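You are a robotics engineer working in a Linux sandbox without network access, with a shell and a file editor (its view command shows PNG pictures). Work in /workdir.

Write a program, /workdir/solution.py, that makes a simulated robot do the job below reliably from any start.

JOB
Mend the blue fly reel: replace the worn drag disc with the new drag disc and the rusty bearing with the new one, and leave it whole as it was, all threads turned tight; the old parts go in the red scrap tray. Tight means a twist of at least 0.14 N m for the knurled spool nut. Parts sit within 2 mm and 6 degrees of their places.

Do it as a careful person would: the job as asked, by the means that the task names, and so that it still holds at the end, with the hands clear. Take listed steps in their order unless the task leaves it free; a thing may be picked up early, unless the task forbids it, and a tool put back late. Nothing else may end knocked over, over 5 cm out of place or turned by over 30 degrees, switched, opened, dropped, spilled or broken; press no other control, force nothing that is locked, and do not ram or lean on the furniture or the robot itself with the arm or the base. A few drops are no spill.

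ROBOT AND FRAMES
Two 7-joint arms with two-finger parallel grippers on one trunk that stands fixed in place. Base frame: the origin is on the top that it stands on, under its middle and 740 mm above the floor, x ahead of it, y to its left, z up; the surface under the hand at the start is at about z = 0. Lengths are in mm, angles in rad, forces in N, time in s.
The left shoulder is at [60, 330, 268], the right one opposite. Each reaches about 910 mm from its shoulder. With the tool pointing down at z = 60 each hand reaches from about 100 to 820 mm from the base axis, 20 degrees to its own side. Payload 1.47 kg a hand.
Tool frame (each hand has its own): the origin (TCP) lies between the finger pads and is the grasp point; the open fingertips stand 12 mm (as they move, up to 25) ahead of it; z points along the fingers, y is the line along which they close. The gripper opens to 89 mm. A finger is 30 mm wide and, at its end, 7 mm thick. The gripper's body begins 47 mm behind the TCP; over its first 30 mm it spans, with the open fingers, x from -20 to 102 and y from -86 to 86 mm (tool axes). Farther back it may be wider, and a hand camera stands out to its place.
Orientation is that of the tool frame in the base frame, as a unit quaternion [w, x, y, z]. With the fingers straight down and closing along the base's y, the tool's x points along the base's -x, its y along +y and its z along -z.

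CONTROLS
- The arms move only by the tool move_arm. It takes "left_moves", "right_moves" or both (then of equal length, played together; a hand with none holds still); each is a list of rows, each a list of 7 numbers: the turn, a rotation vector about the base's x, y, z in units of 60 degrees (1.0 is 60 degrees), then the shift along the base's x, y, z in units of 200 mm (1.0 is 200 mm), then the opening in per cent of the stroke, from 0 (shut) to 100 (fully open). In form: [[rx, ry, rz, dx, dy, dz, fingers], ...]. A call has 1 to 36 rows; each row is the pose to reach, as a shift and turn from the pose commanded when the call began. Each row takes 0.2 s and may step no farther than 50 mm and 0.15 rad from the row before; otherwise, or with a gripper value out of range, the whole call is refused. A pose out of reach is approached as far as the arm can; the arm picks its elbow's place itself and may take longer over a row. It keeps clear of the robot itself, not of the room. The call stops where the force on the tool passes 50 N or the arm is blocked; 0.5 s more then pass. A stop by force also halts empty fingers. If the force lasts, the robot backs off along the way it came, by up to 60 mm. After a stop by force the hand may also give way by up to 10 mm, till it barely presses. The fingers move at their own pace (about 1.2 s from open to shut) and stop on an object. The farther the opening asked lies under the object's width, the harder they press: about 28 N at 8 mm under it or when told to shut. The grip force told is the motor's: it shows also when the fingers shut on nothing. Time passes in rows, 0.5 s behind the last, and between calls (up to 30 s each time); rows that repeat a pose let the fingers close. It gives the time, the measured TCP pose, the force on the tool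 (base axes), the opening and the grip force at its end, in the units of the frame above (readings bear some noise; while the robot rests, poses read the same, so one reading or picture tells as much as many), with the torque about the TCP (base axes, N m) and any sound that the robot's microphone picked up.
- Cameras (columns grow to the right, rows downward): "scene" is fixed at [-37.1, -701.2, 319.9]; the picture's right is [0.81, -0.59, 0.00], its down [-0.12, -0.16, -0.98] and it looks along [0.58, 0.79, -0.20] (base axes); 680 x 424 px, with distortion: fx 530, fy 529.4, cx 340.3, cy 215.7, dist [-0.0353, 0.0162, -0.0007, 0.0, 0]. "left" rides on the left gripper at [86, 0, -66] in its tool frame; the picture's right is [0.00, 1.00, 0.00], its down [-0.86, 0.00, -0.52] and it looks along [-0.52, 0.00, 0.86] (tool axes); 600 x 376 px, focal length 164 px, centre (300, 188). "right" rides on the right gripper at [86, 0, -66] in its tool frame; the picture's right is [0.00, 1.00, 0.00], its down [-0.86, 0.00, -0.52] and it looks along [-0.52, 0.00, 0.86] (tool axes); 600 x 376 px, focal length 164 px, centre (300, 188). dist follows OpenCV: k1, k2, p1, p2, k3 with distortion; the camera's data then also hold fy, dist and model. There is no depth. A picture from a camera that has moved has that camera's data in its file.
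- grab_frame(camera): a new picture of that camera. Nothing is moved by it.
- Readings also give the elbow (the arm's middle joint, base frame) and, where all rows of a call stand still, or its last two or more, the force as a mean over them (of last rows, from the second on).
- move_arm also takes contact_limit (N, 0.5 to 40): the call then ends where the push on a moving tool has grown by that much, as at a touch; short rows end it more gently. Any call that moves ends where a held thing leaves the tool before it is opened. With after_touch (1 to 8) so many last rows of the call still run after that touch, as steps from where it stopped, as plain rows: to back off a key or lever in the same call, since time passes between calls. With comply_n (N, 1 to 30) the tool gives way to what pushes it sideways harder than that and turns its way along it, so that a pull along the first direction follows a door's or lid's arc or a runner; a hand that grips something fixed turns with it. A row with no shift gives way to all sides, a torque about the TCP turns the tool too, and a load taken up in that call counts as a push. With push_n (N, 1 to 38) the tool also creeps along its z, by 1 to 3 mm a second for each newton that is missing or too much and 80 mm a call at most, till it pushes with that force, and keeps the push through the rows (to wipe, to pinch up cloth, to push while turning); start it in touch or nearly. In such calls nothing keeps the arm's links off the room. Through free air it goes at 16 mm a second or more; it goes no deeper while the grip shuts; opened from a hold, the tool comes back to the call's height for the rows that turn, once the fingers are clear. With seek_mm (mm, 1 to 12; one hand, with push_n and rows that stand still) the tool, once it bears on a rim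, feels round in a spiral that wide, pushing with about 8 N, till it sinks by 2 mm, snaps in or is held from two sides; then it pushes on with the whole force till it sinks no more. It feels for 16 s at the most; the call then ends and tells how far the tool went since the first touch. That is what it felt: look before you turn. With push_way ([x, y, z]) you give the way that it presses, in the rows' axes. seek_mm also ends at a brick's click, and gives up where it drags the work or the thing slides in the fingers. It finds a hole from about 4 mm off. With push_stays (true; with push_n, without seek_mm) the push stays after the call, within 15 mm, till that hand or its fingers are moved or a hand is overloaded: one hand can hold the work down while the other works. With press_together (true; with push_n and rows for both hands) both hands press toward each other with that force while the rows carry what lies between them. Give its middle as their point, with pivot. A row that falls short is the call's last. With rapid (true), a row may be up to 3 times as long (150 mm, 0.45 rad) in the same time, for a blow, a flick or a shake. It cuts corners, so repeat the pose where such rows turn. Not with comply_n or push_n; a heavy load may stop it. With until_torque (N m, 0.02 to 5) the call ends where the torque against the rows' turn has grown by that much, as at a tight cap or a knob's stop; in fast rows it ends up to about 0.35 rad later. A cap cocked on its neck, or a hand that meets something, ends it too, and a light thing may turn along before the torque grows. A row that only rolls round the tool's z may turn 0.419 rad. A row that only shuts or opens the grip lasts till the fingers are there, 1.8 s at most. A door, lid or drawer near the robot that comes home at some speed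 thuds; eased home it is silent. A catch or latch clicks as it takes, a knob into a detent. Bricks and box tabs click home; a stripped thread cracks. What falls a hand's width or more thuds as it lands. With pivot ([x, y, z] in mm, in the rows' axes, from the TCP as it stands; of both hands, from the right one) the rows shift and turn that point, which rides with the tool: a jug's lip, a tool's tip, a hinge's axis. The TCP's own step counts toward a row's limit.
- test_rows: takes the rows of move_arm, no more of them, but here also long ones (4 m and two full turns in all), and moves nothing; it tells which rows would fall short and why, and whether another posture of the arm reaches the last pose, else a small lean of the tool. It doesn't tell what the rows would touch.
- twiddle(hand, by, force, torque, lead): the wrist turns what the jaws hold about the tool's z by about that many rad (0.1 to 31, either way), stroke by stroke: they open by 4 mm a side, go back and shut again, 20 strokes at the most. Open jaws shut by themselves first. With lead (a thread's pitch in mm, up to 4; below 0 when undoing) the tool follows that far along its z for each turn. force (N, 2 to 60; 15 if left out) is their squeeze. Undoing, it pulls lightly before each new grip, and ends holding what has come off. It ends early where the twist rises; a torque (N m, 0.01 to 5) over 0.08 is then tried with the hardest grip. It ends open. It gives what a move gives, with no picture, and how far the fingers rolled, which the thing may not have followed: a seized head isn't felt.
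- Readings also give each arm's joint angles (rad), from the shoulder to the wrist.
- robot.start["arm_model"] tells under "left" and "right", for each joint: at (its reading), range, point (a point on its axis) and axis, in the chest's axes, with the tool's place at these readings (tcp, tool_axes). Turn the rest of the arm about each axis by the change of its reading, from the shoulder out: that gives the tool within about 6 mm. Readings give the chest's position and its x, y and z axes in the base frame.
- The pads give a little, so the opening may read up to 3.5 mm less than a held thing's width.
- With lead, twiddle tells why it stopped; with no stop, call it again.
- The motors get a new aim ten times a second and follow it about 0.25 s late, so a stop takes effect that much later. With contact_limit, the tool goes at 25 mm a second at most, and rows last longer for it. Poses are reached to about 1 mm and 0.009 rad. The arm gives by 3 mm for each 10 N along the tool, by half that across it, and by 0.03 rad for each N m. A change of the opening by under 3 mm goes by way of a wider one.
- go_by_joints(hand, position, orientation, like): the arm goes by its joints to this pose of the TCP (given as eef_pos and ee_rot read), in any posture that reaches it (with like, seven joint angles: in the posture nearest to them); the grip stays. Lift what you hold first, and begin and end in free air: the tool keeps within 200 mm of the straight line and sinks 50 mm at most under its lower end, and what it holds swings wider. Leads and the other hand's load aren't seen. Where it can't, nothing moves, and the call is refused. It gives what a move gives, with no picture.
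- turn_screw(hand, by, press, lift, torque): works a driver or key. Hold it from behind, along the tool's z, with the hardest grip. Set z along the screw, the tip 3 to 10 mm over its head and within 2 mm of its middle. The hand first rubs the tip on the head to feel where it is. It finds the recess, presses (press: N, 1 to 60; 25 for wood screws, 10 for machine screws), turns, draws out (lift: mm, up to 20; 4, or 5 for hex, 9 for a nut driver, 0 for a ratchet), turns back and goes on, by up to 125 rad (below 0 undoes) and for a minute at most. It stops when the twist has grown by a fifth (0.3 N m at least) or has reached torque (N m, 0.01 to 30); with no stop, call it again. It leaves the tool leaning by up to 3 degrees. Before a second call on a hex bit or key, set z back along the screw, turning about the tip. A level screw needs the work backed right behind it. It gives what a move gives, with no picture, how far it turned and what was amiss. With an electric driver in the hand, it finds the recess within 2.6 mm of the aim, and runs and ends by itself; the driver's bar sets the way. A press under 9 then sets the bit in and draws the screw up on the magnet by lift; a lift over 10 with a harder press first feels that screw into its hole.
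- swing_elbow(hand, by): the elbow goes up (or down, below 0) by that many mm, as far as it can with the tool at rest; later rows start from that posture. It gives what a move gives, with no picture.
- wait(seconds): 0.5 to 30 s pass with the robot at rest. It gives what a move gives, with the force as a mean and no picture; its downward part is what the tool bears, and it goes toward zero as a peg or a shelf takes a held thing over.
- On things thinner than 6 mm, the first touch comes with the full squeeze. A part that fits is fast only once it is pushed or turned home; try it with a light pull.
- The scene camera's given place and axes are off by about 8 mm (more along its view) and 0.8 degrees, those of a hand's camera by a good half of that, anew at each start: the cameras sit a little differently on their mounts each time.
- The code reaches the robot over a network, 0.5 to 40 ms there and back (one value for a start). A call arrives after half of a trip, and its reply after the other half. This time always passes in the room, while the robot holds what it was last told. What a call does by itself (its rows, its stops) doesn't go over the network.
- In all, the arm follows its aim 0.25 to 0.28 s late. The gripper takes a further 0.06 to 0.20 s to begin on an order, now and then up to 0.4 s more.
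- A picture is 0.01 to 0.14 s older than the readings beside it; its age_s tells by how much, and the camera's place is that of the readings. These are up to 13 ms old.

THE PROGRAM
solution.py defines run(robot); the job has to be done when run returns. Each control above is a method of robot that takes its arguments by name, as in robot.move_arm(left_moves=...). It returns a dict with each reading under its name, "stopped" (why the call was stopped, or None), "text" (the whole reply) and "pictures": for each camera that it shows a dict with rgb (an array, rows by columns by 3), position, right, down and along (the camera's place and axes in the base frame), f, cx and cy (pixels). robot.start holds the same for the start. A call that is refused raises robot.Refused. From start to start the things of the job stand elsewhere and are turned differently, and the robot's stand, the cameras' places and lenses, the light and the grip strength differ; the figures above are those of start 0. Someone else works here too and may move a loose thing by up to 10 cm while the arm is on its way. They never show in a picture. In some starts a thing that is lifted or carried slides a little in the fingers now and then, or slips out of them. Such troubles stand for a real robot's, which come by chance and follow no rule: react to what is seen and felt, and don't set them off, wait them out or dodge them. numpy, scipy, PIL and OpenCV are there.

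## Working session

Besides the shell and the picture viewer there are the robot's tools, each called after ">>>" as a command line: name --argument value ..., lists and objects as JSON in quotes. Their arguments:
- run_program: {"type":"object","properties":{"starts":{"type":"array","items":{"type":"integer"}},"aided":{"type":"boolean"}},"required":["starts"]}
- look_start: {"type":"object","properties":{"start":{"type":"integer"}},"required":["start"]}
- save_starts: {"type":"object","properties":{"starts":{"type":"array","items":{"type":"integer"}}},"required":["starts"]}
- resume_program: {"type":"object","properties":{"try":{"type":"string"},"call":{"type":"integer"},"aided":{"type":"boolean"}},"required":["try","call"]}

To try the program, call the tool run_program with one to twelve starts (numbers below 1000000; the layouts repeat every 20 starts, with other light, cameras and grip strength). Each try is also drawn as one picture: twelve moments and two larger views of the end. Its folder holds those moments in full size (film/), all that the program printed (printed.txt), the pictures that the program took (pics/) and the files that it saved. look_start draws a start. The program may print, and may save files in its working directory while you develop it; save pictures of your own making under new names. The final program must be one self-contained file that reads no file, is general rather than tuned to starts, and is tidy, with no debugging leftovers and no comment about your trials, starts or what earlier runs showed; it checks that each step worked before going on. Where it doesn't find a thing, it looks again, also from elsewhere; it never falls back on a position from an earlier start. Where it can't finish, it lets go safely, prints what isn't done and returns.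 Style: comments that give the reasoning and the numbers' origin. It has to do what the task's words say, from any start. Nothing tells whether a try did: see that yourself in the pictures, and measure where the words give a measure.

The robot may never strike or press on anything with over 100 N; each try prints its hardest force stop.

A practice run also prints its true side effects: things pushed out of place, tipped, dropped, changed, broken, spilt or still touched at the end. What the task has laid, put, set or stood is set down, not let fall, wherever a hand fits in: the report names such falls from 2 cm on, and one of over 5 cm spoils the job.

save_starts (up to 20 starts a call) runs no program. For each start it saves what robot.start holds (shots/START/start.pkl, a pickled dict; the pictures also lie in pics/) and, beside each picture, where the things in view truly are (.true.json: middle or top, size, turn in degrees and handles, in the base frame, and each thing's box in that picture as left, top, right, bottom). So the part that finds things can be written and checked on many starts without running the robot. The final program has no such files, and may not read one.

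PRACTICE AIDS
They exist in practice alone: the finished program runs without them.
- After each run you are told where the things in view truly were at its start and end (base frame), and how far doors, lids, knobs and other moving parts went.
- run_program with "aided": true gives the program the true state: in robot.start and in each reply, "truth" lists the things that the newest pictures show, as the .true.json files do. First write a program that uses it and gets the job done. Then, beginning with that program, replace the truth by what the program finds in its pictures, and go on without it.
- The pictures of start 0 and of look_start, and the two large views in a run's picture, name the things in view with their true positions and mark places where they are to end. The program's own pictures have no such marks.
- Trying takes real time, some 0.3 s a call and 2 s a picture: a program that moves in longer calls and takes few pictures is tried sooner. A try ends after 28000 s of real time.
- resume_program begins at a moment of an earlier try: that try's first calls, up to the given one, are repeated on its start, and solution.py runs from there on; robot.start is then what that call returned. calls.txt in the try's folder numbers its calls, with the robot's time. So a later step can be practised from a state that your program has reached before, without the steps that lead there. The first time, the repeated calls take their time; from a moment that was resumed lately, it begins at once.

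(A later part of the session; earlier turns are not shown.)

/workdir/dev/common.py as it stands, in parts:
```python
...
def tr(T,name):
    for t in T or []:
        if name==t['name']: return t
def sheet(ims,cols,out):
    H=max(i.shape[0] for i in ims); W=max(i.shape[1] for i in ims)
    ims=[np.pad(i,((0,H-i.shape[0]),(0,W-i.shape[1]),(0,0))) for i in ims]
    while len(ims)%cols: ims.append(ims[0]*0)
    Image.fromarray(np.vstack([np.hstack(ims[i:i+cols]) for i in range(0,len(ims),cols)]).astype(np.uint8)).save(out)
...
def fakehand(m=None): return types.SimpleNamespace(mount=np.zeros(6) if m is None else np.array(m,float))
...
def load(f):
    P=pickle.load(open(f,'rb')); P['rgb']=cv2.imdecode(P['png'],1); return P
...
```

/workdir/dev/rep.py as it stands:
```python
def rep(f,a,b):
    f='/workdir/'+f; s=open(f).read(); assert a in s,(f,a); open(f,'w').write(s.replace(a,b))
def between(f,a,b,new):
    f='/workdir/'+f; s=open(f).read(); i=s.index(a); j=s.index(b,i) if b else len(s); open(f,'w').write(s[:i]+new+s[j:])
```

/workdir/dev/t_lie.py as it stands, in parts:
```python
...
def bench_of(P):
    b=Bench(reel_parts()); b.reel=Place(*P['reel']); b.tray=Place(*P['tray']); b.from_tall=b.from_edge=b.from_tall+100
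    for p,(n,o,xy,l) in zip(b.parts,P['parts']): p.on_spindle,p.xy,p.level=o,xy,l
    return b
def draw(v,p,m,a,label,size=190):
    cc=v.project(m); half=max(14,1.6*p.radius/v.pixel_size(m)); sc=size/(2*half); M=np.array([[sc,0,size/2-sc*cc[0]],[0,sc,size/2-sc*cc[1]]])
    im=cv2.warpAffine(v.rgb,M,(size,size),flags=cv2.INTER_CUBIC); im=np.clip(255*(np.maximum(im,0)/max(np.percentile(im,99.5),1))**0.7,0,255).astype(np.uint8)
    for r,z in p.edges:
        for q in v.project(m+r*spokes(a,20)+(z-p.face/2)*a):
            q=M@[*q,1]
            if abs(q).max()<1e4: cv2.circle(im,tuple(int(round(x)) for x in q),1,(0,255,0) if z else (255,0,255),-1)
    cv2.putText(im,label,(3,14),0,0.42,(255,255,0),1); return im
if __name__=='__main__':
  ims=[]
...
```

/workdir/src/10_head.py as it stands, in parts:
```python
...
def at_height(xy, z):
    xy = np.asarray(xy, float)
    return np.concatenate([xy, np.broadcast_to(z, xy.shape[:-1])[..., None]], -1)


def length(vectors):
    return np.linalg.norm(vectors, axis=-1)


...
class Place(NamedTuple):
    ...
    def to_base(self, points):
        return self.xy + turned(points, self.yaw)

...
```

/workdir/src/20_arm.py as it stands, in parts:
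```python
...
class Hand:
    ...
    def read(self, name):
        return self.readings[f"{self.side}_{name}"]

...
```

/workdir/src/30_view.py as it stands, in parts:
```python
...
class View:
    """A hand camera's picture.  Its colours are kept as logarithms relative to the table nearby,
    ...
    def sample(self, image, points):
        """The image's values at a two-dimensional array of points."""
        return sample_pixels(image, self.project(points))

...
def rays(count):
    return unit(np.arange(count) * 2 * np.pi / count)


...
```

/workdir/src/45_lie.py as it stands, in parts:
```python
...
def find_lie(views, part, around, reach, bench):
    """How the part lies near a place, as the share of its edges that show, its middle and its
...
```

>>> run_program --starts '[0,1,4,5,8,10,11,12,13,14,15,16]' --aided true

```text
start 0: the program ran to its end; ended at 795 s after 449 calls; force stops 0; side effects: service bearing worn was dropped, not set down; picture: runs/021_start0/film.png
truly, at the start (base frame, mm): new drag disc middle [364.0, -241.0, 5.0], turned -158.0 degrees; new bearing middle [354.0, 125.0, 4.0], turned -43.0 degrees; reel spool middle [348.0, 0.0, 52.0], turned -90.0 degrees; knurled spool nut middle [348.0, 0.0, 72.0], turned -90.0 degrees; red scrap tray top [448.0, 300.0, 4.0], turned -93.0 degrees; scrap tray middle [448.0, 300.0, 11.0], turned -93.0 degrees; reel leaflet middle [598.0, -26.0, 133.0], turned -80.0 degrees
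truly, at the end (base frame, mm): new drag disc middle [245.0, 18.0, 34.0], turned -71.0 degrees; clutch plate middle [348.0, 0.0, 40.0], turned -90.0 degrees; new bearing middle [324.0, 16.0, 36.0], turned 43.0 degrees; reel spool middle [238.0, -23.0, 24.0], turned 166.0 degrees; knurled spool nut middle [413.0, -96.0, 14.0], turned 35.0 degrees; worn drag disc middle [348.0, 0.0, 30.0], turned -90.0 degrees; red scrap tray top [448.0, 300.0, 4.0], turned -93.0 degrees; reel leaflet middle [598.0, -26.0, 133.0], turned -80.0 degrees; scrap tray middle [448.0, 300.0, 11.0], turned -93.0 degrees

start 1: the program ran to its end; ended at 569 s after 300 calls; force stops 0; side effects: none; picture: runs/021_start1/film.png
truly, at the start (base frame, mm): new drag disc middle [225.0, -166.0, 5.0], turned -175.0 degrees; new bearing middle [218.0, -255.0, 4.0], turned -37.0 degrees; reel spool middle [248.0, 0.0, 52.0], turned -90.0 degrees; knurled spool nut middle [248.0, 0.0, 72.0], turned -90.0 degrees; red scrap tray top [348.0, 300.0, 4.0], turned -93.0 degrees; reel leaflet middle [499.0, -112.0, 133.0], turned -80.0 degrees; scrap tray middle [348.0, 300.0, 11.0], turned -93.0 degrees
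truly, at the end (base frame, mm): new drag disc middle [226.0, -10.0, 70.0], turned 113.0 degrees; new bearing middle [195.0, -14.0, 23.0], turned -77.0 degrees; reel spool middle [248.0, 0.0, 52.0], turned -93.0 degrees; knurled spool nut middle [258.0, -37.0, 65.0], turned -165.0 degrees; red scrap tray top [348.0, 300.0, 4.0], turned -93.0 degrees; reel leaflet middle [566.0, -91.0, 133.0], turned -101.0 degrees; scrap tray middle [348.0, 300.0, 11.0], turned -93.0 degrees

start 4: the program ran to its end; ended at 938 s after 574 calls; force stops 0; side effects: none; picture: runs/021_start4/film.png
truly, at the start (base frame, mm): new drag disc middle [309.0, -347.0, 5.0], turned 78.0 degrees; new bearing middle [229.0, -182.0, 4.0], turned 145.0 degrees; reel spool middle [298.0, 0.0, 52.0], turned -90.0 degrees; knurled spool nut middle [298.0, 0.0, 72.0], turned -90.0 degrees; red scrap tray top [398.0, 300.0, 4.0], turned -93.0 degrees; reel leaflet middle [551.0, -153.0, 133.0], turned -90.0 degrees; scrap tray middle [398.0, 300.0, 11.0], turned -93.0 degrees
truly, at the end (base frame, mm): new drag disc middle [313.0, -20.0, 45.0], turned -42.0 degrees; clutch plate middle [271.0, -9.0, 43.0], turned -55.0 degrees; new bearing middle [333.0, 41.0, 23.0], turned -45.0 degrees; reel spool middle [387.0, -262.0, 24.0], turned -102.0 degrees; knurled spool nut middle [249.0, 66.0, 18.0], turned 37.0 degrees; worn drag disc middle [298.0, 0.0, 30.0], turned -90.0 degrees; rusty bearing middle [221.0, 21.0, 4.0], turned -65.0 degrees; red scrap tray top [398.0, 300.0, 4.0], turned -93.0 degrees; reel leaflet middle [551.0, -153.0, 133.0], turned -90.0 degrees; scrap tray middle [398.0, 300.0, 11.0], turned -93.0 degrees

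start 5: the program ran to its end; ended at 1003 s after 553 calls; force stops 0; side effects: none; picture: runs/021_start5/film.png
truly, at the start (base frame, mm): new drag disc middle [158.0, -33.0, 5.0], turned -132.0 degrees; new bearing middle [283.0, -166.0, 4.0], turned 69.0 degrees; reel spool middle [298.0, 0.0, 52.0], turned -90.0 degrees; knurled spool nut middle [298.0, 0.0, 72.0], turned -90.0 degrees; red scrap tray top [398.0, 300.0, 4.0], turned -93.0 degrees; reel leaflet middle [524.0, -162.0, 133.0], turned -97.0 degrees; scrap tray middle [398.0, 300.0, 11.0], turned -93.0 degrees
truly, at the end (base frame, mm): new drag disc middle [220.0, -3.0, 12.0], turned 21.0 degrees; clutch plate middle [360.0, 179.0, 6.0], turned -50.0 degrees; new bearing middle [466.0, 348.0, 4.0], turned -166.0 degrees; reel spool middle [530.0, 270.0, 24.0], turned 32.0 degrees; knurled spool nut middle [341.0, -50.0, 18.0], turned 36.0 degrees; worn drag disc middle [267.0, 11.0, 49.0], turned -118.0 degrees; rusty bearing middle [147.0, 58.0, 4.0], turned 166.0 degrees; red scrap tray top [398.0, 300.0, 4.0], turned -93.0 degrees; scrap tray middle [398.0, 300.0, 11.0], turned -93.0 degrees; reel leaflet middle [575.0, -195.0, 133.0], turned -112.0 degrees

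start 8: the program ran to its end; ended at 1151 s after 715 calls; force stops 0; side effects: none; picture: runs/021_start8/film.png
truly, at the start (base frame, mm): new drag disc middle [322.0, -434.0, 5.0], turned -130.0 degrees; new bearing middle [317.0, -343.0, 4.0], turned 56.0 degrees; reel spool middle [248.0, -100.0, 52.0], turned -90.0 degrees; knurled spool nut middle [248.0, -100.0, 72.0], turned -90.0 degrees; red scrap tray top [348.0, 200.0, 4.0], turned -93.0 degrees; reel leaflet middle [510.0, -114.0, 133.0], turned -90.0 degrees; reel oil bottle middle [578.0, -620.0, 48.0], turned -90.0 degrees; scrap tray middle [348.0, 200.0, 11.0], turned -93.0 degrees; reel cleaner bottle middle [598.0, -710.0, 70.0], turned -90.0 degrees
truly, at the end (base frame, mm): new drag disc middle [379.0, -241.0, 5.0], turned -18.0 degrees; clutch plate middle [277.0, -253.0, 6.0], turned 149.0 degrees; new bearing middle [246.0, 5.0, 11.0], turned 67.0 degrees; reel spool middle [294.0, 75.0, 24.0], turned 60.0 degrees; knurled spool nut middle [430.0, 227.0, 6.0], turned 83.0 degrees; worn drag disc middle [201.0, 10.0, 10.0], turned 140.0 degrees; rusty bearing middle [162.0, -129.0, 4.0], turned -127.0 degrees; red scrap tray top [349.0, 201.0, 4.0], turned -93.0 degrees; reel leaflet middle [589.0, -110.0, 133.0], turned -87.0 degrees; reel oil bottle middle [578.0, -620.0, 48.0], turned -90.0 degrees

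start 10: the program ran to its end; ended at 560 s after 286 calls; force stops 0; side effects: none; picture: runs/021_start10/film.png
truly, at the start (base frame, mm): new drag disc middle [300.0, -187.0, 5.0], turned 27.0 degrees; new bearing middle [206.0, -178.0, 4.0], turned -122.0 degrees; reel spool middle [198.0, -50.0, 52.0], turned -90.0 degrees; knurled spool nut middle [198.0, -50.0, 72.0], turned -90.0 degrees; red scrap tray top [298.0, 250.0, 4.0], turned -93.0 degrees; reel leaflet middle [498.0, -160.0, 133.0], turned -93.0 degrees; scrap tray middle [298.0, 250.0, 11.0], turned -93.0 degrees
truly, at the end (base frame, mm): new drag disc middle [353.0, -126.0, 5.0], turned 29.0 degrees; new bearing middle [186.0, -82.0, 68.0], turned 118.0 degrees; reel spool middle [198.0, -50.0, 52.0], turned -90.0 degrees; knurled spool nut middle [210.0, -30.0, 67.0], turned -43.0 degrees; red scrap tray top [298.0, 250.0, 4.0], turned -93.0 degrees; reel leaflet middle [498.0, -160.0, 133.0], turned -93.0 degrees

start 11: the program ran to its end; ended at 652 s after 344 calls; force stops 0; side effects: none; picture: runs/021_start11/film.png
truly, at the start (base frame, mm): new drag disc middle [351.0, -136.0, 5.0], turned -100.0 degrees; new bearing middle [228.0, -154.0, 4.0], turned -62.0 degrees; reel spool middle [248.0, 50.0, 52.0], turned -90.0 degrees; knurled spool nut middle [248.0, 50.0, 72.0], turned -90.0 degrees; red scrap tray top [348.0, 350.0, 4.0], turned -93.0 degrees; scrap tray middle [348.0, 350.0, 11.0], turned -93.0 degrees; reel leaflet middle [531.0, 12.0, 133.0], turned -86.0 degrees
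truly, at the end (base frame, mm): new drag disc middle [170.0, 119.0, 12.0], turned -168.0 degrees; new bearing middle [245.0, -84.0, 4.0], turned -60.0 degrees; reel spool middle [248.0, 50.0, 52.0], turned -90.0 degrees; knurled spool nut middle [268.0, 44.0, 68.0], turned -163.0 degrees; scrap tray middle [348.0, 350.0, 11.0], turned -93.0 degrees; reel leaflet middle [600.0, 9.0, 133.0], turned -91.0 degrees

start 12: the program ran to its end; ended at 1028 s after 623 calls; force stops 0; side effects: none; picture: runs/021_start12/film.png
truly, at the start (base frame, mm): new drag disc middle [199.0, -222.0, 5.0], turned -25.0 degrees; new bearing middle [347.0, -189.0, 4.0], turned 65.0 degrees; reel spool middle [248.0, -50.0, 52.0], turned -90.0 degrees; knurled spool nut middle [248.0, -50.0, 72.0], turned -90.0 degrees; red scrap tray top [348.0, 250.0, 4.0], turned -93.0 degrees; scrap tray middle [348.0, 250.0, 11.0], turned -93.0 degrees; reel leaflet middle [554.0, -131.0, 133.0], turned -91.0 degrees
truly, at the end (base frame, mm): new drag disc middle [276.0, -50.0, 49.0], turned -12.0 degrees; clutch plate middle [237.0, -54.0, 56.0], turned -72.0 degrees; new bearing middle [309.0, -198.0, 4.0], turned 121.0 degrees; reel spool middle [302.0, 91.0, 24.0], turned 4.0 degrees; knurled spool nut middle [358.0, 9.0, 14.0], turned 176.0 degrees; worn drag disc middle [248.0, -50.0, 30.0], turned -90.0 degrees; rusty bearing middle [198.0, -102.0, 16.0], turned -52.0 degrees; red scrap tray top [348.0, 250.0, 4.0], turned -93.0 degrees; reel leaflet middle [561.0, -130.0, 133.0], turned -91.0 degrees; scrap tray middle [348.0, 250.0, 11.0], turned -93.0 degrees

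start 13: the program ran to its end; ended at 714 s after 380 calls; force stops 1, the hardest at 50 N; side effects: service disc is still touched; picture: runs/021_start13/film.png
truly, at the start (base frame, mm): new drag disc middle [212.0, -322.0, 5.0], turned 73.0 degrees; new bearing middle [165.0, -64.0, 4.0], turned -71.0 degrees; reel spool middle [248.0, -150.0, 52.0], turned -90.0 degrees; knurled spool nut middle [248.0, -150.0, 72.0], turned -90.0 degrees; red scrap tray top [348.0, 150.0, 4.0], turned -93.0 degrees; reel leaflet middle [513.0, -190.0, 133.0], turned -80.0 degrees; scrap tray middle [348.0, 150.0, 11.0], turned -93.0 degrees
truly, at the end (base frame, mm): new drag disc middle [278.0, -134.0, 85.0], turned -60.0 degrees; clutch plate middle [248.0, -150.0, 40.0], turned -90.0 degrees; new bearing middle [413.0, 193.0, 4.0], turned 85.0 degrees; reel spool middle [315.0, -160.0, 76.0], turned -105.0 degrees; knurled spool nut middle [315.0, -89.0, 18.0], turned 113.0 degrees; worn drag disc middle [248.0, -150.0, 30.0], turned -90.0 degrees; rusty bearing middle [248.0, -150.0, 49.0], turned -97.0 degrees; red scrap tray top [348.0, 150.0, 4.0], turned -93.0 degrees; reel leaflet middle [517.0, -194.0, 133.0], turned -80.0 degrees; scrap tray middle [348.0, 150.0, 11.0], turned -93.0 degrees

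start 14: the program ran to its end; ended at 1180 s after 737 calls; force stops 0; side effects: none; picture: runs/021_start14/film.png
truly, at the start (base frame, mm): new drag disc middle [224.0, -193.0, 5.0], turned -60.0 degrees; new bearing middle [315.0, -126.0, 4.0], turned 175.0 degrees; reel spool middle [248.0, 0.0, 52.0], turned -90.0 degrees; knurled spool nut middle [248.0, 0.0, 72.0], turned -90.0 degrees; red scrap tray top [348.0, 300.0, 4.0], turned -93.0 degrees; reel leaflet middle [526.0, -29.0, 133.0], turned -96.0 degrees; scrap tray middle [348.0, 300.0, 11.0], turned -93.0 degrees; reel oil bottle middle [578.0, -520.0, 48.0], turned -90.0 degrees
truly, at the end (base frame, mm): new drag disc middle [318.0, -182.0, 5.0], turned 4.0 degrees; clutch plate middle [268.0, -177.0, 6.0], turned -145.0 degrees; new bearing middle [234.0, -100.0, 4.0], turned -45.0 degrees; reel spool middle [316.0, 137.0, 24.0], turned -14.0 degrees; knurled spool nut middle [98.0, -113.0, 6.0], turned 150.0 degrees; worn drag disc middle [229.0, -7.0, 50.0], turned -112.0 degrees; rusty bearing middle [247.0, -303.0, 4.0], turned 99.0 degrees; red scrap tray top [348.0, 300.0, 4.0], turned -93.0 degrees; reel leaflet middle [604.0, -45.0, 133.0], turned -90.0 degrees; reel oil bottle middle [578.0, -520.0, 48.0], turned -90.0 degrees

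start 15: the program ran to its end; ended at 802 s after 412 calls; force stops 0; side effects: none; picture: runs/021_start15/film.png
truly, at the start (base frame, mm): new drag disc middle [420.0, -309.0, 5.0], turned -50.0 degrees; new bearing middle [450.0, -232.0, 4.0], turned 90.0 degrees; reel spool middle [298.0, -100.0, 52.0], turned -90.0 degrees; knurled spool nut middle [298.0, -100.0, 72.0], turned -90.0 degrees; red scrap tray top [398.0, 200.0, 4.0], turned -93.0 degrees; scrap tray middle [398.0, 200.0, 11.0], turned -93.0 degrees; reel leaflet middle [596.0, -151.0, 133.0], turned -88.0 degrees
truly, at the end (base frame, mm): new drag disc middle [330.0, 253.0, 16.0], turned -3.0 degrees; new bearing middle [219.0, -43.0, 4.0], turned 144.0 degrees; reel spool middle [298.0, -100.0, 52.0], turned -90.0 degrees; knurled spool nut middle [348.0, -71.0, 60.0], turned -79.0 degrees; red scrap tray top [398.0, 200.0, 4.0], turned -93.0 degrees; scrap tray middle [398.0, 200.0, 11.0], turned -93.0 degrees

start 16: the program ran to its end; ended at 725 s after 393 calls; force stops 0; side effects: none; picture: runs/021_start16/film.png
truly, at the start (base frame, mm): new drag disc middle [259.0, -218.0, 5.0], turned 1.0 degrees; new bearing middle [447.0, -222.0, 4.0], turned 113.0 degrees; reel spool middle [298.0, -50.0, 52.0], turned -90.0 degrees; knurled spool nut middle [298.0, -50.0, 72.0], turned -90.0 degrees; red scrap tray top [398.0, 250.0, 4.0], turned -93.0 degrees; reel leaflet middle [606.0, -21.0, 133.0], turned -88.0 degrees; scrap tray middle [398.0, 250.0, 11.0], turned -93.0 degrees
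truly, at the end (base frame, mm): new drag disc middle [308.0, 55.0, 11.0], turned -92.0 degrees; new bearing middle [226.0, -36.0, 9.0], turned -104.0 degrees; reel spool middle [298.0, -50.0, 52.0], turned -90.0 degrees; knurled spool nut middle [262.0, -20.0, 62.0], turned -91.0 degrees; red scrap tray top [398.0, 250.0, 4.0], turned -93.0 degrees; scrap tray middle [398.0, 250.0, 11.0], turned -93.0 degrees; reel leaflet middle [606.0, -21.0, 133.0], turned -88.0 degrees
```

```bash
cd /workdir; grep -h LEAN runs/021_*/log.txt | cut -d' ' -f4- | sort -n | sed 's/ T .*j / j /' | cut -c1-200; python - <<'E'
import pickle,glob,collections
C=collections.defaultdict(list)
for f in glob.glob('runs/021_*/cases.pkl'):
    for c in pickle.load(open(f,'rb')): C[c['part']].append(f"{c['mode'][0]}{c['truth']['tilt']}/{c['truth']['centre'][2]:.0f}")
for k,v in C.items(): print(k,len(v),*sorted(v))
E
grep -h TOSSFAIL runs/021_*/log.txt | cut -d' ' -f4- | sort | uniq -c | grep -v "not flat"
```

```text
-60 rel heading -67 reach 553 z 50.0 F [0.1, -0.5, -0.2] j [0.642, 1.122, 0.387, 1.11, 0.433, 1.639, 0.819] room [63.0, 58.0, 62.0]
-60 rel heading 113 reach 540 z 50.2 F [0.1, -0.4, 0.3] j [1.803, 0.625, -0.344, 2.012, -1.189, 0.935, -0.67] room [80.0, 86.0, 95.0]
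-55 refused reach 481 by 0.0 mm and 0.105 rad; no clear posture reaches the last pose from here; it does with the tool turned by [0.07, 0.244, 0.0] rad about the base axes)
-55 refused reach 540 fall short: row 8, 9, 10, 11 (row 8: the arm would meet the other arm; short by 0.0 mm and 0.14 rad; another posture of the arm reaches the last pose)
-55 rel heading -147 reach 338 z 40.4 F [1.1, -0.2, -0.3] j [0.71, 0.016, 0.726, 2.906, -2.073, 0.834, -0.246] room [113.0, 88.0, 82.0]
-50 rel heading 100 reach 465 z 30.8 F [-0.7, -0.3, 1.3] j [0.833, 0.632, 0.696, 2.108, -1.326, 1.346, -0.489] room [125.0, 135.0, 101.0]
-46 rel heading -142 reach 336 z 28.3 F [-0.1, -1.0, 0.0] j [0.684, 0.03, 0.506, 2.841, -1.939, 0.681, -0.367] room [91.0, 115.0, 74.0]
-46 rel heading -144 reach 353 z 28.2 F [0.6, 0.8, -0.6] j [1.792, 0.077, -0.805, 2.806, 2.019, 0.691, 0.391] room [85.0, 76.0, 113.0]
-42 rel heading -102 reach 326 z 28.6 F [-0.5, -0.2, 1.1] j [1.208, 0.333, -1.107, 2.613, 1.257, 1.107, 0.374] room [93.0, 62.0, 60.0]
-42 rel heading -80 reach 336 z 28.8 F [0.1, -0.3, 1.0] j [0.546, 0.403, -0.82, 2.405, 0.981, 1.213, 0.286] room [155.0, 202.0, 143.0]
-42 rel heading 23 reach 506 z 28.7 F [0.3, -1.0, 1.2] j [1.229, 0.998, 0.066, 1.15, -0.248, 1.709, -0.227] room [92.0, 95.0, 99.0]
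-42 rel heading 86 reach 344 z 28.8 F [0.3, 0.4, 0.1] j [0.276, 0.262, 0.087, 2.456, 0.806, 0.956, 0.49] room [37.0, 63.0, 117.0]
68 refused reach 506  by 1.0 mm and 0.122 rad; no clear posture reaches the last pose from here; it does with the tool turned by [0.524, 0.0, 0.0] rad about the base axes)
68 refused reach 540 row 7, 8, 9, 10, 11, 12, 13 (row 7: the arm would meet the other arm; short by 0.0 mm and 0.052 rad; another posture of the arm reaches the last pose)
68 rel heading 113 reach 553 z 23.4 F [-0.3, -1.0, 1.2] j [0.485, 1.463, 0.838, 0.869, 0.077, 1.74, -2.147] room [63.0, 58.0, 62.0]
72 refused reach 481  7, 8, 9, 10, 11, 12, 13, 14 (row 6: the arm would meet the other arm; short by 0.0 mm and 0.07 rad; another posture of the arm reaches the last pose)
72 rel heading -94 reach 344 z 26.6 F [-0.6, -0.1, 1.7] j [0.761, 0.775, -0.635, 2.145, 1.131, 1.777, -3.044] room [37.0, 63.0, 117.0]
72 rel heading 100 reach 336 z 27.1 F [0.7, -1.1, -0.1] j [1.454, -1.518, -1.984, 2.175, -0.419, 1.234, -1.864] room [155.0, 202.0, 143.0]
72 rel heading 36 reach 353 z 26.9 F [-0.2, 0.5, -0.2] j [2.149, -1.494, -2.182, 2.932, 0.173, -0.18, -2.299] room [85.0, 76.0, 113.0]
76 rel heading -42 reach 338 z 33.9 F [-0.4, 0.3, 0.8] j [2.026, -1.335, -2.086, 2.864, 0.6, 0.134, -2.634] room [68.0, 56.0, 39.0]
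76 rel heading 38 reach 336 z 33.7 F [-0.4, -0.5, -0.5] j [0.581, 0.707, 0.895, 2.829, -2.011, 1.876, 3.056] room [91.0, 115.0, 74.0]
80 rel heading -80 reach 465 z 39.9 F [0.1, -0.1, -0.5] j [1.321, 0.836, 0.356, 1.93, -1.37, 1.74, 2.806] room [125.0, 135.0, 101.0]
80 rel heading 113 reach 540 z 49.0 F [-1.5, -0.1, 0.6] j [0.737, 1.511, 0.209, 0.55, 0.766, 2.093, -2.295] room [70.0, 67.0, 65.0]
84 rel heading 78 reach 326 z 45.9 F [1.0, 0.2, 0.8] j [1.445, -1.665, -2.101, 2.428, -0.436, 0.99, -1.812] room [93.0, 62.0, 60.0]
spool nut 28 l0/6 l0/6 l0/6 l180/6 l180/6 l180/6 l180/6 l90/14 l93/14 r0/6 r0/6 r0/62 r0/62 r0/62 r12/65 r150/68 r155/67 r157/60 r180/18 r180/18 r180/18 r180/18 r180/6 r180/6 r180/6 r180/62 t0/6 t180/6
spool 12 l0/24 l0/24 l0/24 l0/24 l0/24 l0/24 l0/24 l0/24 l0/24 l0/24 l0/24 r0/76
rusty bearing 9 l0/4 l0/4 l180/4 r0/4 r0/4 r0/4 r0/56 r180/16 r180/4
new bearing 25 l0/4 l0/4 l0/4 l0/4 l0/4 l145/9 l180/4 l180/4 l180/4 l180/4 l180/4 l180/4 l180/4 l90/11 r0/16 r0/4 r66/36 r90/23 r90/23 r90/68 t0/26 t0/26 t180/4 t180/4 t180/8
clutch plate 6 l0/6 l0/6 l0/6 l15/12 r106/56 r158/43
worn drag disc 3 r119/49 r166/10 r77/50
new drag disc 17 l0/5 l0/5 l0/5 l0/5 l17/12 l180/5 l180/5 l180/5 r0/86 r163/12 r164/11 r180/34 r180/5 r22/70 r29/49 r43/45 t29/16
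      1 clutch plate the clutch plate has left the fingers
      3 clutch plate the fingers met something on their way down
      2 new bearing the fingers met something on their way down
      1 new drag disc the fingers met something on their way down
      2 new drag disc the new drag disc has left the fingers
      5 rusty bearing the fingers met something on their way down
      1 rusty bearing the rusty bearing has left the fingers
      2 spool nut the fingers met something on their way down
      2 spool the spool has left the fingers
      3 worn drag disc the fingers met something on their way down
```

```bash
cd /workdir; nproc; python - <<'E'
exec(open('dev/rep.py').read())
between('dev/t_lie.py',"if __name__=='__main__':",None,'''
def cases(pat='021'):
    out=[]
    for f in sorted(glob.glob('/workdir/runs/*/cases.pkl')):
        for i,c in enumerate(pickle.load(open(f,'rb'))): c['dir']=f[:-9]; c['id']=f.split('/')[-2].replace('_start','.')[1:]+'-%d'%i; out.append(c)
    return out
def views(c,key):
    Ps=[load(c['dir']+'v%03d.pkl'%k) for k in c[key]]; b=bench_of(Ps[0])
    return [View(P,fakehand(P['mount'])) for P in Ps],b,[p for p in b.parts if p.name==c['part']][0]
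def errs(c,p,m,a):
    t=c['truth']; tilt=np.degrees(np.arccos(a[2])); dt=abs(tilt-t['tilt'])
    if p.either_way: dt=min(dt,abs(180-tilt-t['tilt']))
    return length(m+a*(t['size'][2]-p.face)/2-t['centre']),dt
def one(c):
    V,b,p=views(c,'close'); t0=time.time()
    s,m,a=find_lie(V,p,np.array(c['truth']['centre'][:2])+[10,-10],REACH,b)
    e,dt=errs(c,p,m,a)
    return c['id'],p.name,c['truth']['tilt'],s,e,dt,time.time()-t0,[draw(v,p,m,a,f"{c['id']} t{c['truth']['tilt']} {s:.2f} e{e:.0f}/{dt:.0f}",160) for v in V][:3]
if __name__=='__main__':
    import multiprocessing as mp
    cv2.setNumThreads(1); REACH=float(args[0]); C=[c for c in cases() if len(c['close'])==3 and (len(args)<2 or c['id'] in args or c['part'].replace(' ','') in args)]
    R=mp.Pool(os.cpu_count()).map(one,C,1); ims=[]
    for n in sorted({r[1] for r in R}):
        g=[r for r in R if r[1]==n and r[4]<3 and r[5]<10]; bad=[r for r in R if r[1]==n and not(r[4]<3 and r[5]<10)]
        print(n,len(g),'ok',g and 'share %.2f..%.2f e %.1f dt %.1f'%(min(r[3] for r in g),np.median([r[3] for r in g]),np.mean([r[4] for r in g]),np.mean([r[5] for r in g])),'| bad',*['%s(t%d s%.2f e%.0f/%.0f)'%(r[0],*r[2:6]) for r in bad])
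        for r in bad+(g if len(C)<9 else []): ims+=r[7]
    print('time %.1f'%np.mean([r[6] for r in R]))
    if ims: sheet(ims[:54],9,'/workdir/pics/lie.png')
''')
E
time OMP_NUM_THREADS=1 OPENBLAS_NUM_THREADS=1 python dev/t_lie.py 100
```

```text
2
clutch plate 6 ok share 0.48..0.62 e 1.4 dt 1.0 | bad
new bearing 11 ok share 0.48..0.59 e 1.1 dt 2.8 | bad 21.0-3(t0 s0.58 e1/16) 21.0-4(t180 s0.58 e1/15) 21.1-3(t90 s0.31 e43/9) 21.10-4(t90 s0.32 e101/13) 21.11-2(t0 s0.59 e0/14) 21.11-3(t180 s0.59 e1/12) 21.13-5(t180 s0.60 e1/12) 21.14-7(t180 s0.54 e1/11) 21.15-1(t0 s0.56 e1/14) 21.15-3(t180 s0.56 e1/16) 21.16-3(t0 s0.57 e1/14) 21.4-6(t90 s0.33 e108/21) 21.5-7(t180 s0.55 e1/13) 21.8-7(t90 s0.38 e40/29)
new drag disc 9 ok share 0.41..0.63 e 1.1 dt 3.0 | bad 21.0-6(t180 s0.35 e52/91) 21.13-6(t0 s0.34 e7/3) 21.14-10(t180 s0.32 e70/73) 21.14-11(t180 s0.29 e99/54) 21.14-12(t180 s0.30 e89/59) 21.15-4(t0 s0.80 e1/179) 21.4-8(t0 s0.82 e2/179) 21.8-12(t180 s0.31 e98/97)
rusty bearing 7 ok share 0.67..0.71 e 1.6 dt 4.2 | bad 21.0-2(t0 s0.49 e3/13) 21.12-6(t180 s0.75 e2/13)
spool 11 ok share 0.55..0.71 e 1.0 dt 1.6 | bad 21.13-2(t0 s0.31 e16/2)
spool nut 27 ok share 0.38..0.61 e 1.6 dt 3.0 | bad 21.0-0(t93 s0.33 e15/46)
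worn drag disc 3 ok share 0.47..0.58 e 1.2 dt 0.4 | bad
time 2.3
real	2m3.155s
user	3m58.171s
sys	0m2.912s
```

View /workdir/pics/lie.png

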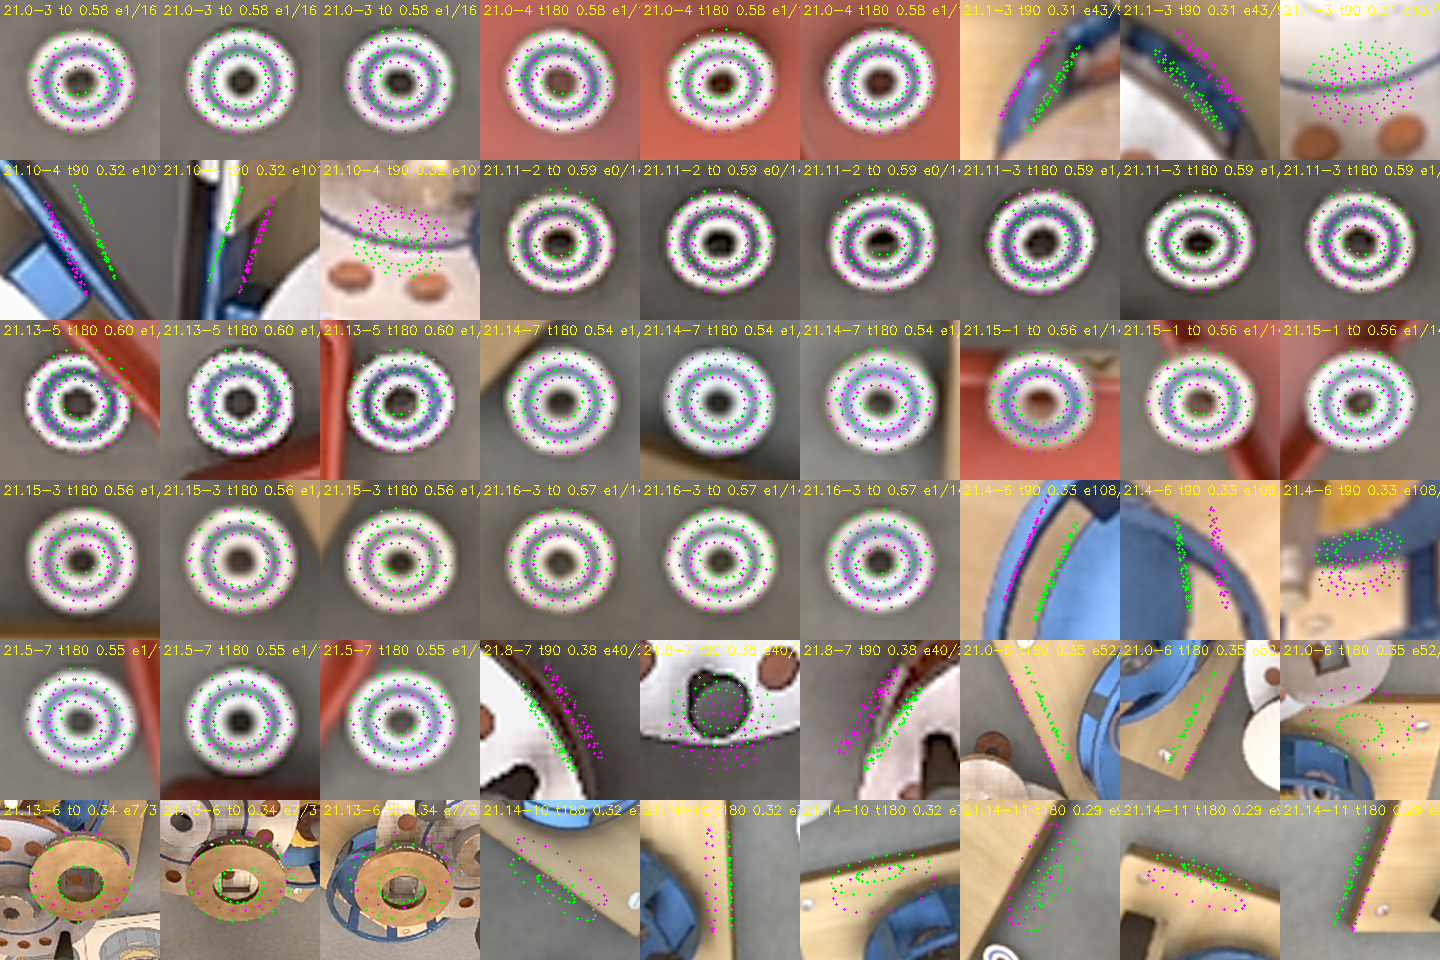

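```bash
cd /workdir; cat > dev/casecrop.py <<'E'
import sys; A=sys.argv[1:]; __name__='x'
exec(open('/workdir/dev/t_lie.py').read())
ims=[]; C={c['id']:c for c in cases()}
for i in A:
    c=C[i]; V,b,p=views(c,'close'); p.edges=p.edges[:0]
    ims+=[draw(v,p,np.array(c['truth']['centre']),np.array([0,0,1.]),f"{i} t{c['truth']['tilt']}",150) for v in V]
sheet(ims,9,'/workdir/pics/lie.png')
E
python dev/casecrop.py 21.1-3 21.10-4 21.4-6 21.8-7 21.0-5 21.0-0 21.0-6 21.14-10 21.8-12 21.15-4 21.4-8 21.13-2
```

```text
(no output)
```

View /workdir/pics/lie.png

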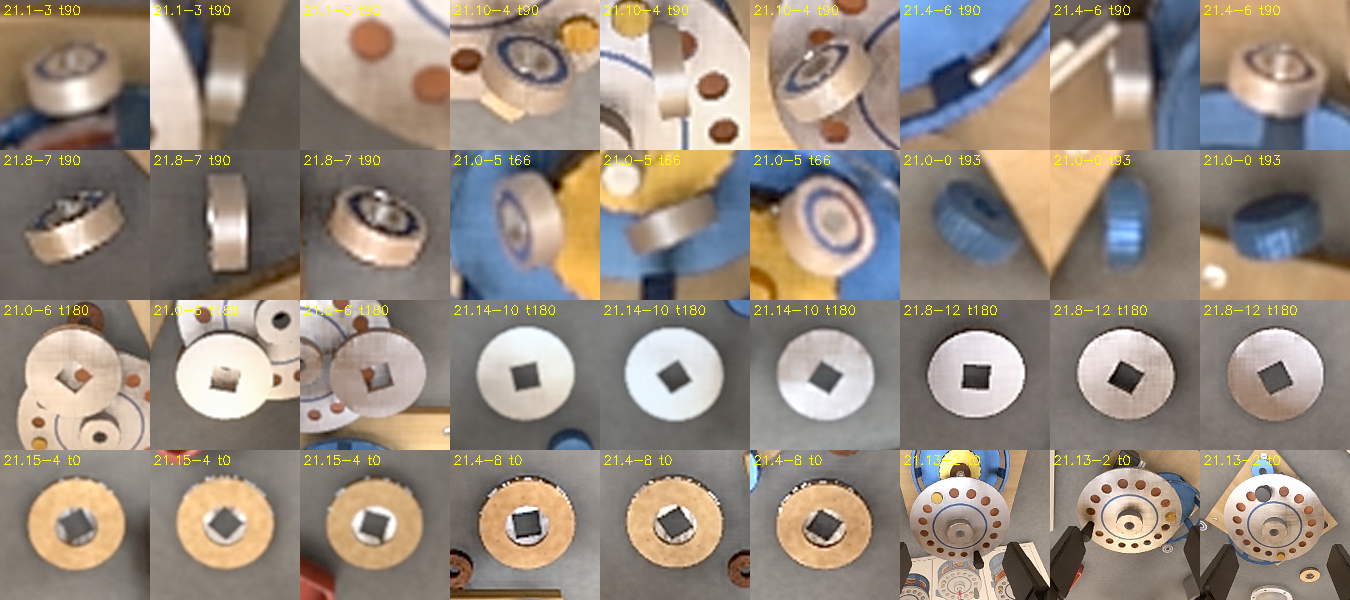

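```bash
cd /workdir; python - <<'E'
__name__='x'
exec(open('/workdir/dev/t_lie.py').read())
C={c['id']:c for c in cases()}
def col(v,pts): return np.median(v.sample(v.colours,pts[None])[0],0)
for i in '21.1-3 21.10-4 21.4-6 21.8-7 21.0-5'.split():
    V,b,p=views(C[i],'close'); print(i,*[col(v,C[i]['truth']['centre']+np.random.normal(size=(50,3))*2.5) for v in V],'wood',col(V[1],at_height(b.reel.to_base([[-55,y] for y in range(-70,70,5)]),10)))
for i,c in C.items():
    if 'disc' in c['part'] or ('clutch' in c['part'] and c['truth']['tilt']):
        V,b,p=views(c,'close'); r=17 if abs(c['truth']['tilt']-90)>40 else 3; print(i,c['part'][:4],c['truth']['tilt'],*[col(v,c['truth']['centre']+at_height(r*rays(30),2)) for v in V])
P=load('runs/019_start51/v016.pkl'); v=View(P,fakehand(P['mount'])); print(col(v,tr(P['truth'],'new drag disc')['centre']+at_height(13*rays(30),2)))
E
```

```text
21.1-3 [ 0.11  0.09 -0.02] [ 0.64 -0.04 -0.01] [ 0.51  0.18 -0.01] wood [0.41 0.36 0.03]
21.10-4 [-0.17  0.03 -0.03] [ 0.95 -0.07 -0.  ] [-0.1   0.18 -0.02] wood [0.38 0.43 0.04]
21.4-6 [-0.58 -0.57 -0.05] [ 0.3  -0.05 -0.01] [ 0.19  0.18 -0.  ] wood [-0.41 -0.04 -0.01]
21.8-7 [1.   0.05 0.  ] [ 0.95 -0.01 -0.01] [ 0.05  0.14 -0.01] wood [0.25 0.48 0.06]
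21.0-5 [ 0.   -0.01 -0.05] [ 0.51 -0.01 -0.01] [-0.09  0.05 -0.05] wood [0.09 0.33 0.04]
21.0-6 new  180 [ 0.69  0.15 -0.  ] [ 1.15 -0.12  0.01] [ 0.39  0.03 -0.04]
21.1-4 new  22 [0.02 0.76 0.07] [0.39 0.6  0.07] [0.21 0.62 0.06]
21.11-5 new  163 [0.42 0.41 0.02] [ 0.39  0.27 -0.  ] [ 0.81 -0.01 -0.02]
21.12-10 clut 106 [-0.26  1.15  0.36] [-0.67  1.02  0.25] [-0.69  1.27  0.32]
21.12-11 new  29 [-0.06  0.7   0.06] [0.12 0.64 0.06] [-0.02  0.68  0.06]
21.13-6 new  0 [-0.02  0.62  0.06] [0.03 0.62 0.06] [-0.08  0.76  0.06]
21.14-8 clut 15 [-0.05  1.17  0.3 ] [-0.17  1.24  0.3 ] [-0.24  1.41  0.33]
21.14-9 worn 77 [-1.3   0.33 -0.03] [-0.03  0.04  0.01] [-1.14 -0.37 -0.07]
21.14-10 new  180 [ 0.89  0.04 -0.  ] [ 1.07 -0.12 -0.01] [ 0.63 -0.04 -0.03]
21.14-11 new  180 [ 0.65  0.15 -0.01] [ 0.97 -0.07 -0.02] [ 0.32  0.15 -0.04]
21.14-12 new  180 [ 0.7   0.11 -0.01] [ 0.92 -0.05 -0.02] [ 0.26  0.15 -0.03]
21.15-4 new  0 [0.42 0.61 0.08] [0.48 0.59 0.08] [0.4  0.59 0.08]
21.15-5 new  29 [0.46 0.61 0.08] [0.48 0.58 0.08] [0.37 0.57 0.07]
21.16-5 new  164 [ 0.97 -0.12 -0.02] [0.85 0.23 0.04] [ 0.24  0.31 -0.02]
21.4-7 clut 158 [-0.23  1.16  0.29] [0.05 1.17 0.3 ] [-0.41  1.33  0.31]
21.4-8 new  0 [0.19 0.73 0.07] [0.45 0.6  0.07] [0.3  0.64 0.07]
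21.4-9 new  43 [-0.35  0.57  0.04] [-0.01  0.58  0.05] [-0.18  0.62  0.05]
21.5-8 worn 119 [-0.84 -0.46 -0.02] [ 0.22 -0.38  0.01] [-0.61  0.25  0.01]
21.5-9 new  17 [0.41 0.62 0.08] [0.47 0.62 0.08] [0.37 0.71 0.08]
21.8-9 worn 166 [-0.06  0.18  0.01] [-0.36  0.45  0.05] [-0.35  0.31  0.01]
21.8-10 new  0 [0.49 0.58 0.08] [0.28 0.65 0.07] [0.45 0.59 0.08]
21.8-11 new  0 [0.47 0.58 0.07] [0.28 0.64 0.07] [0.44 0.59 0.08]
21.8-12 new  180 [ 0.98 -0.1  -0.02] [ 0.6   0.04 -0.02] [ 0.46  0.02 -0.03]
[ 0.1   0.19 -0.03]
```

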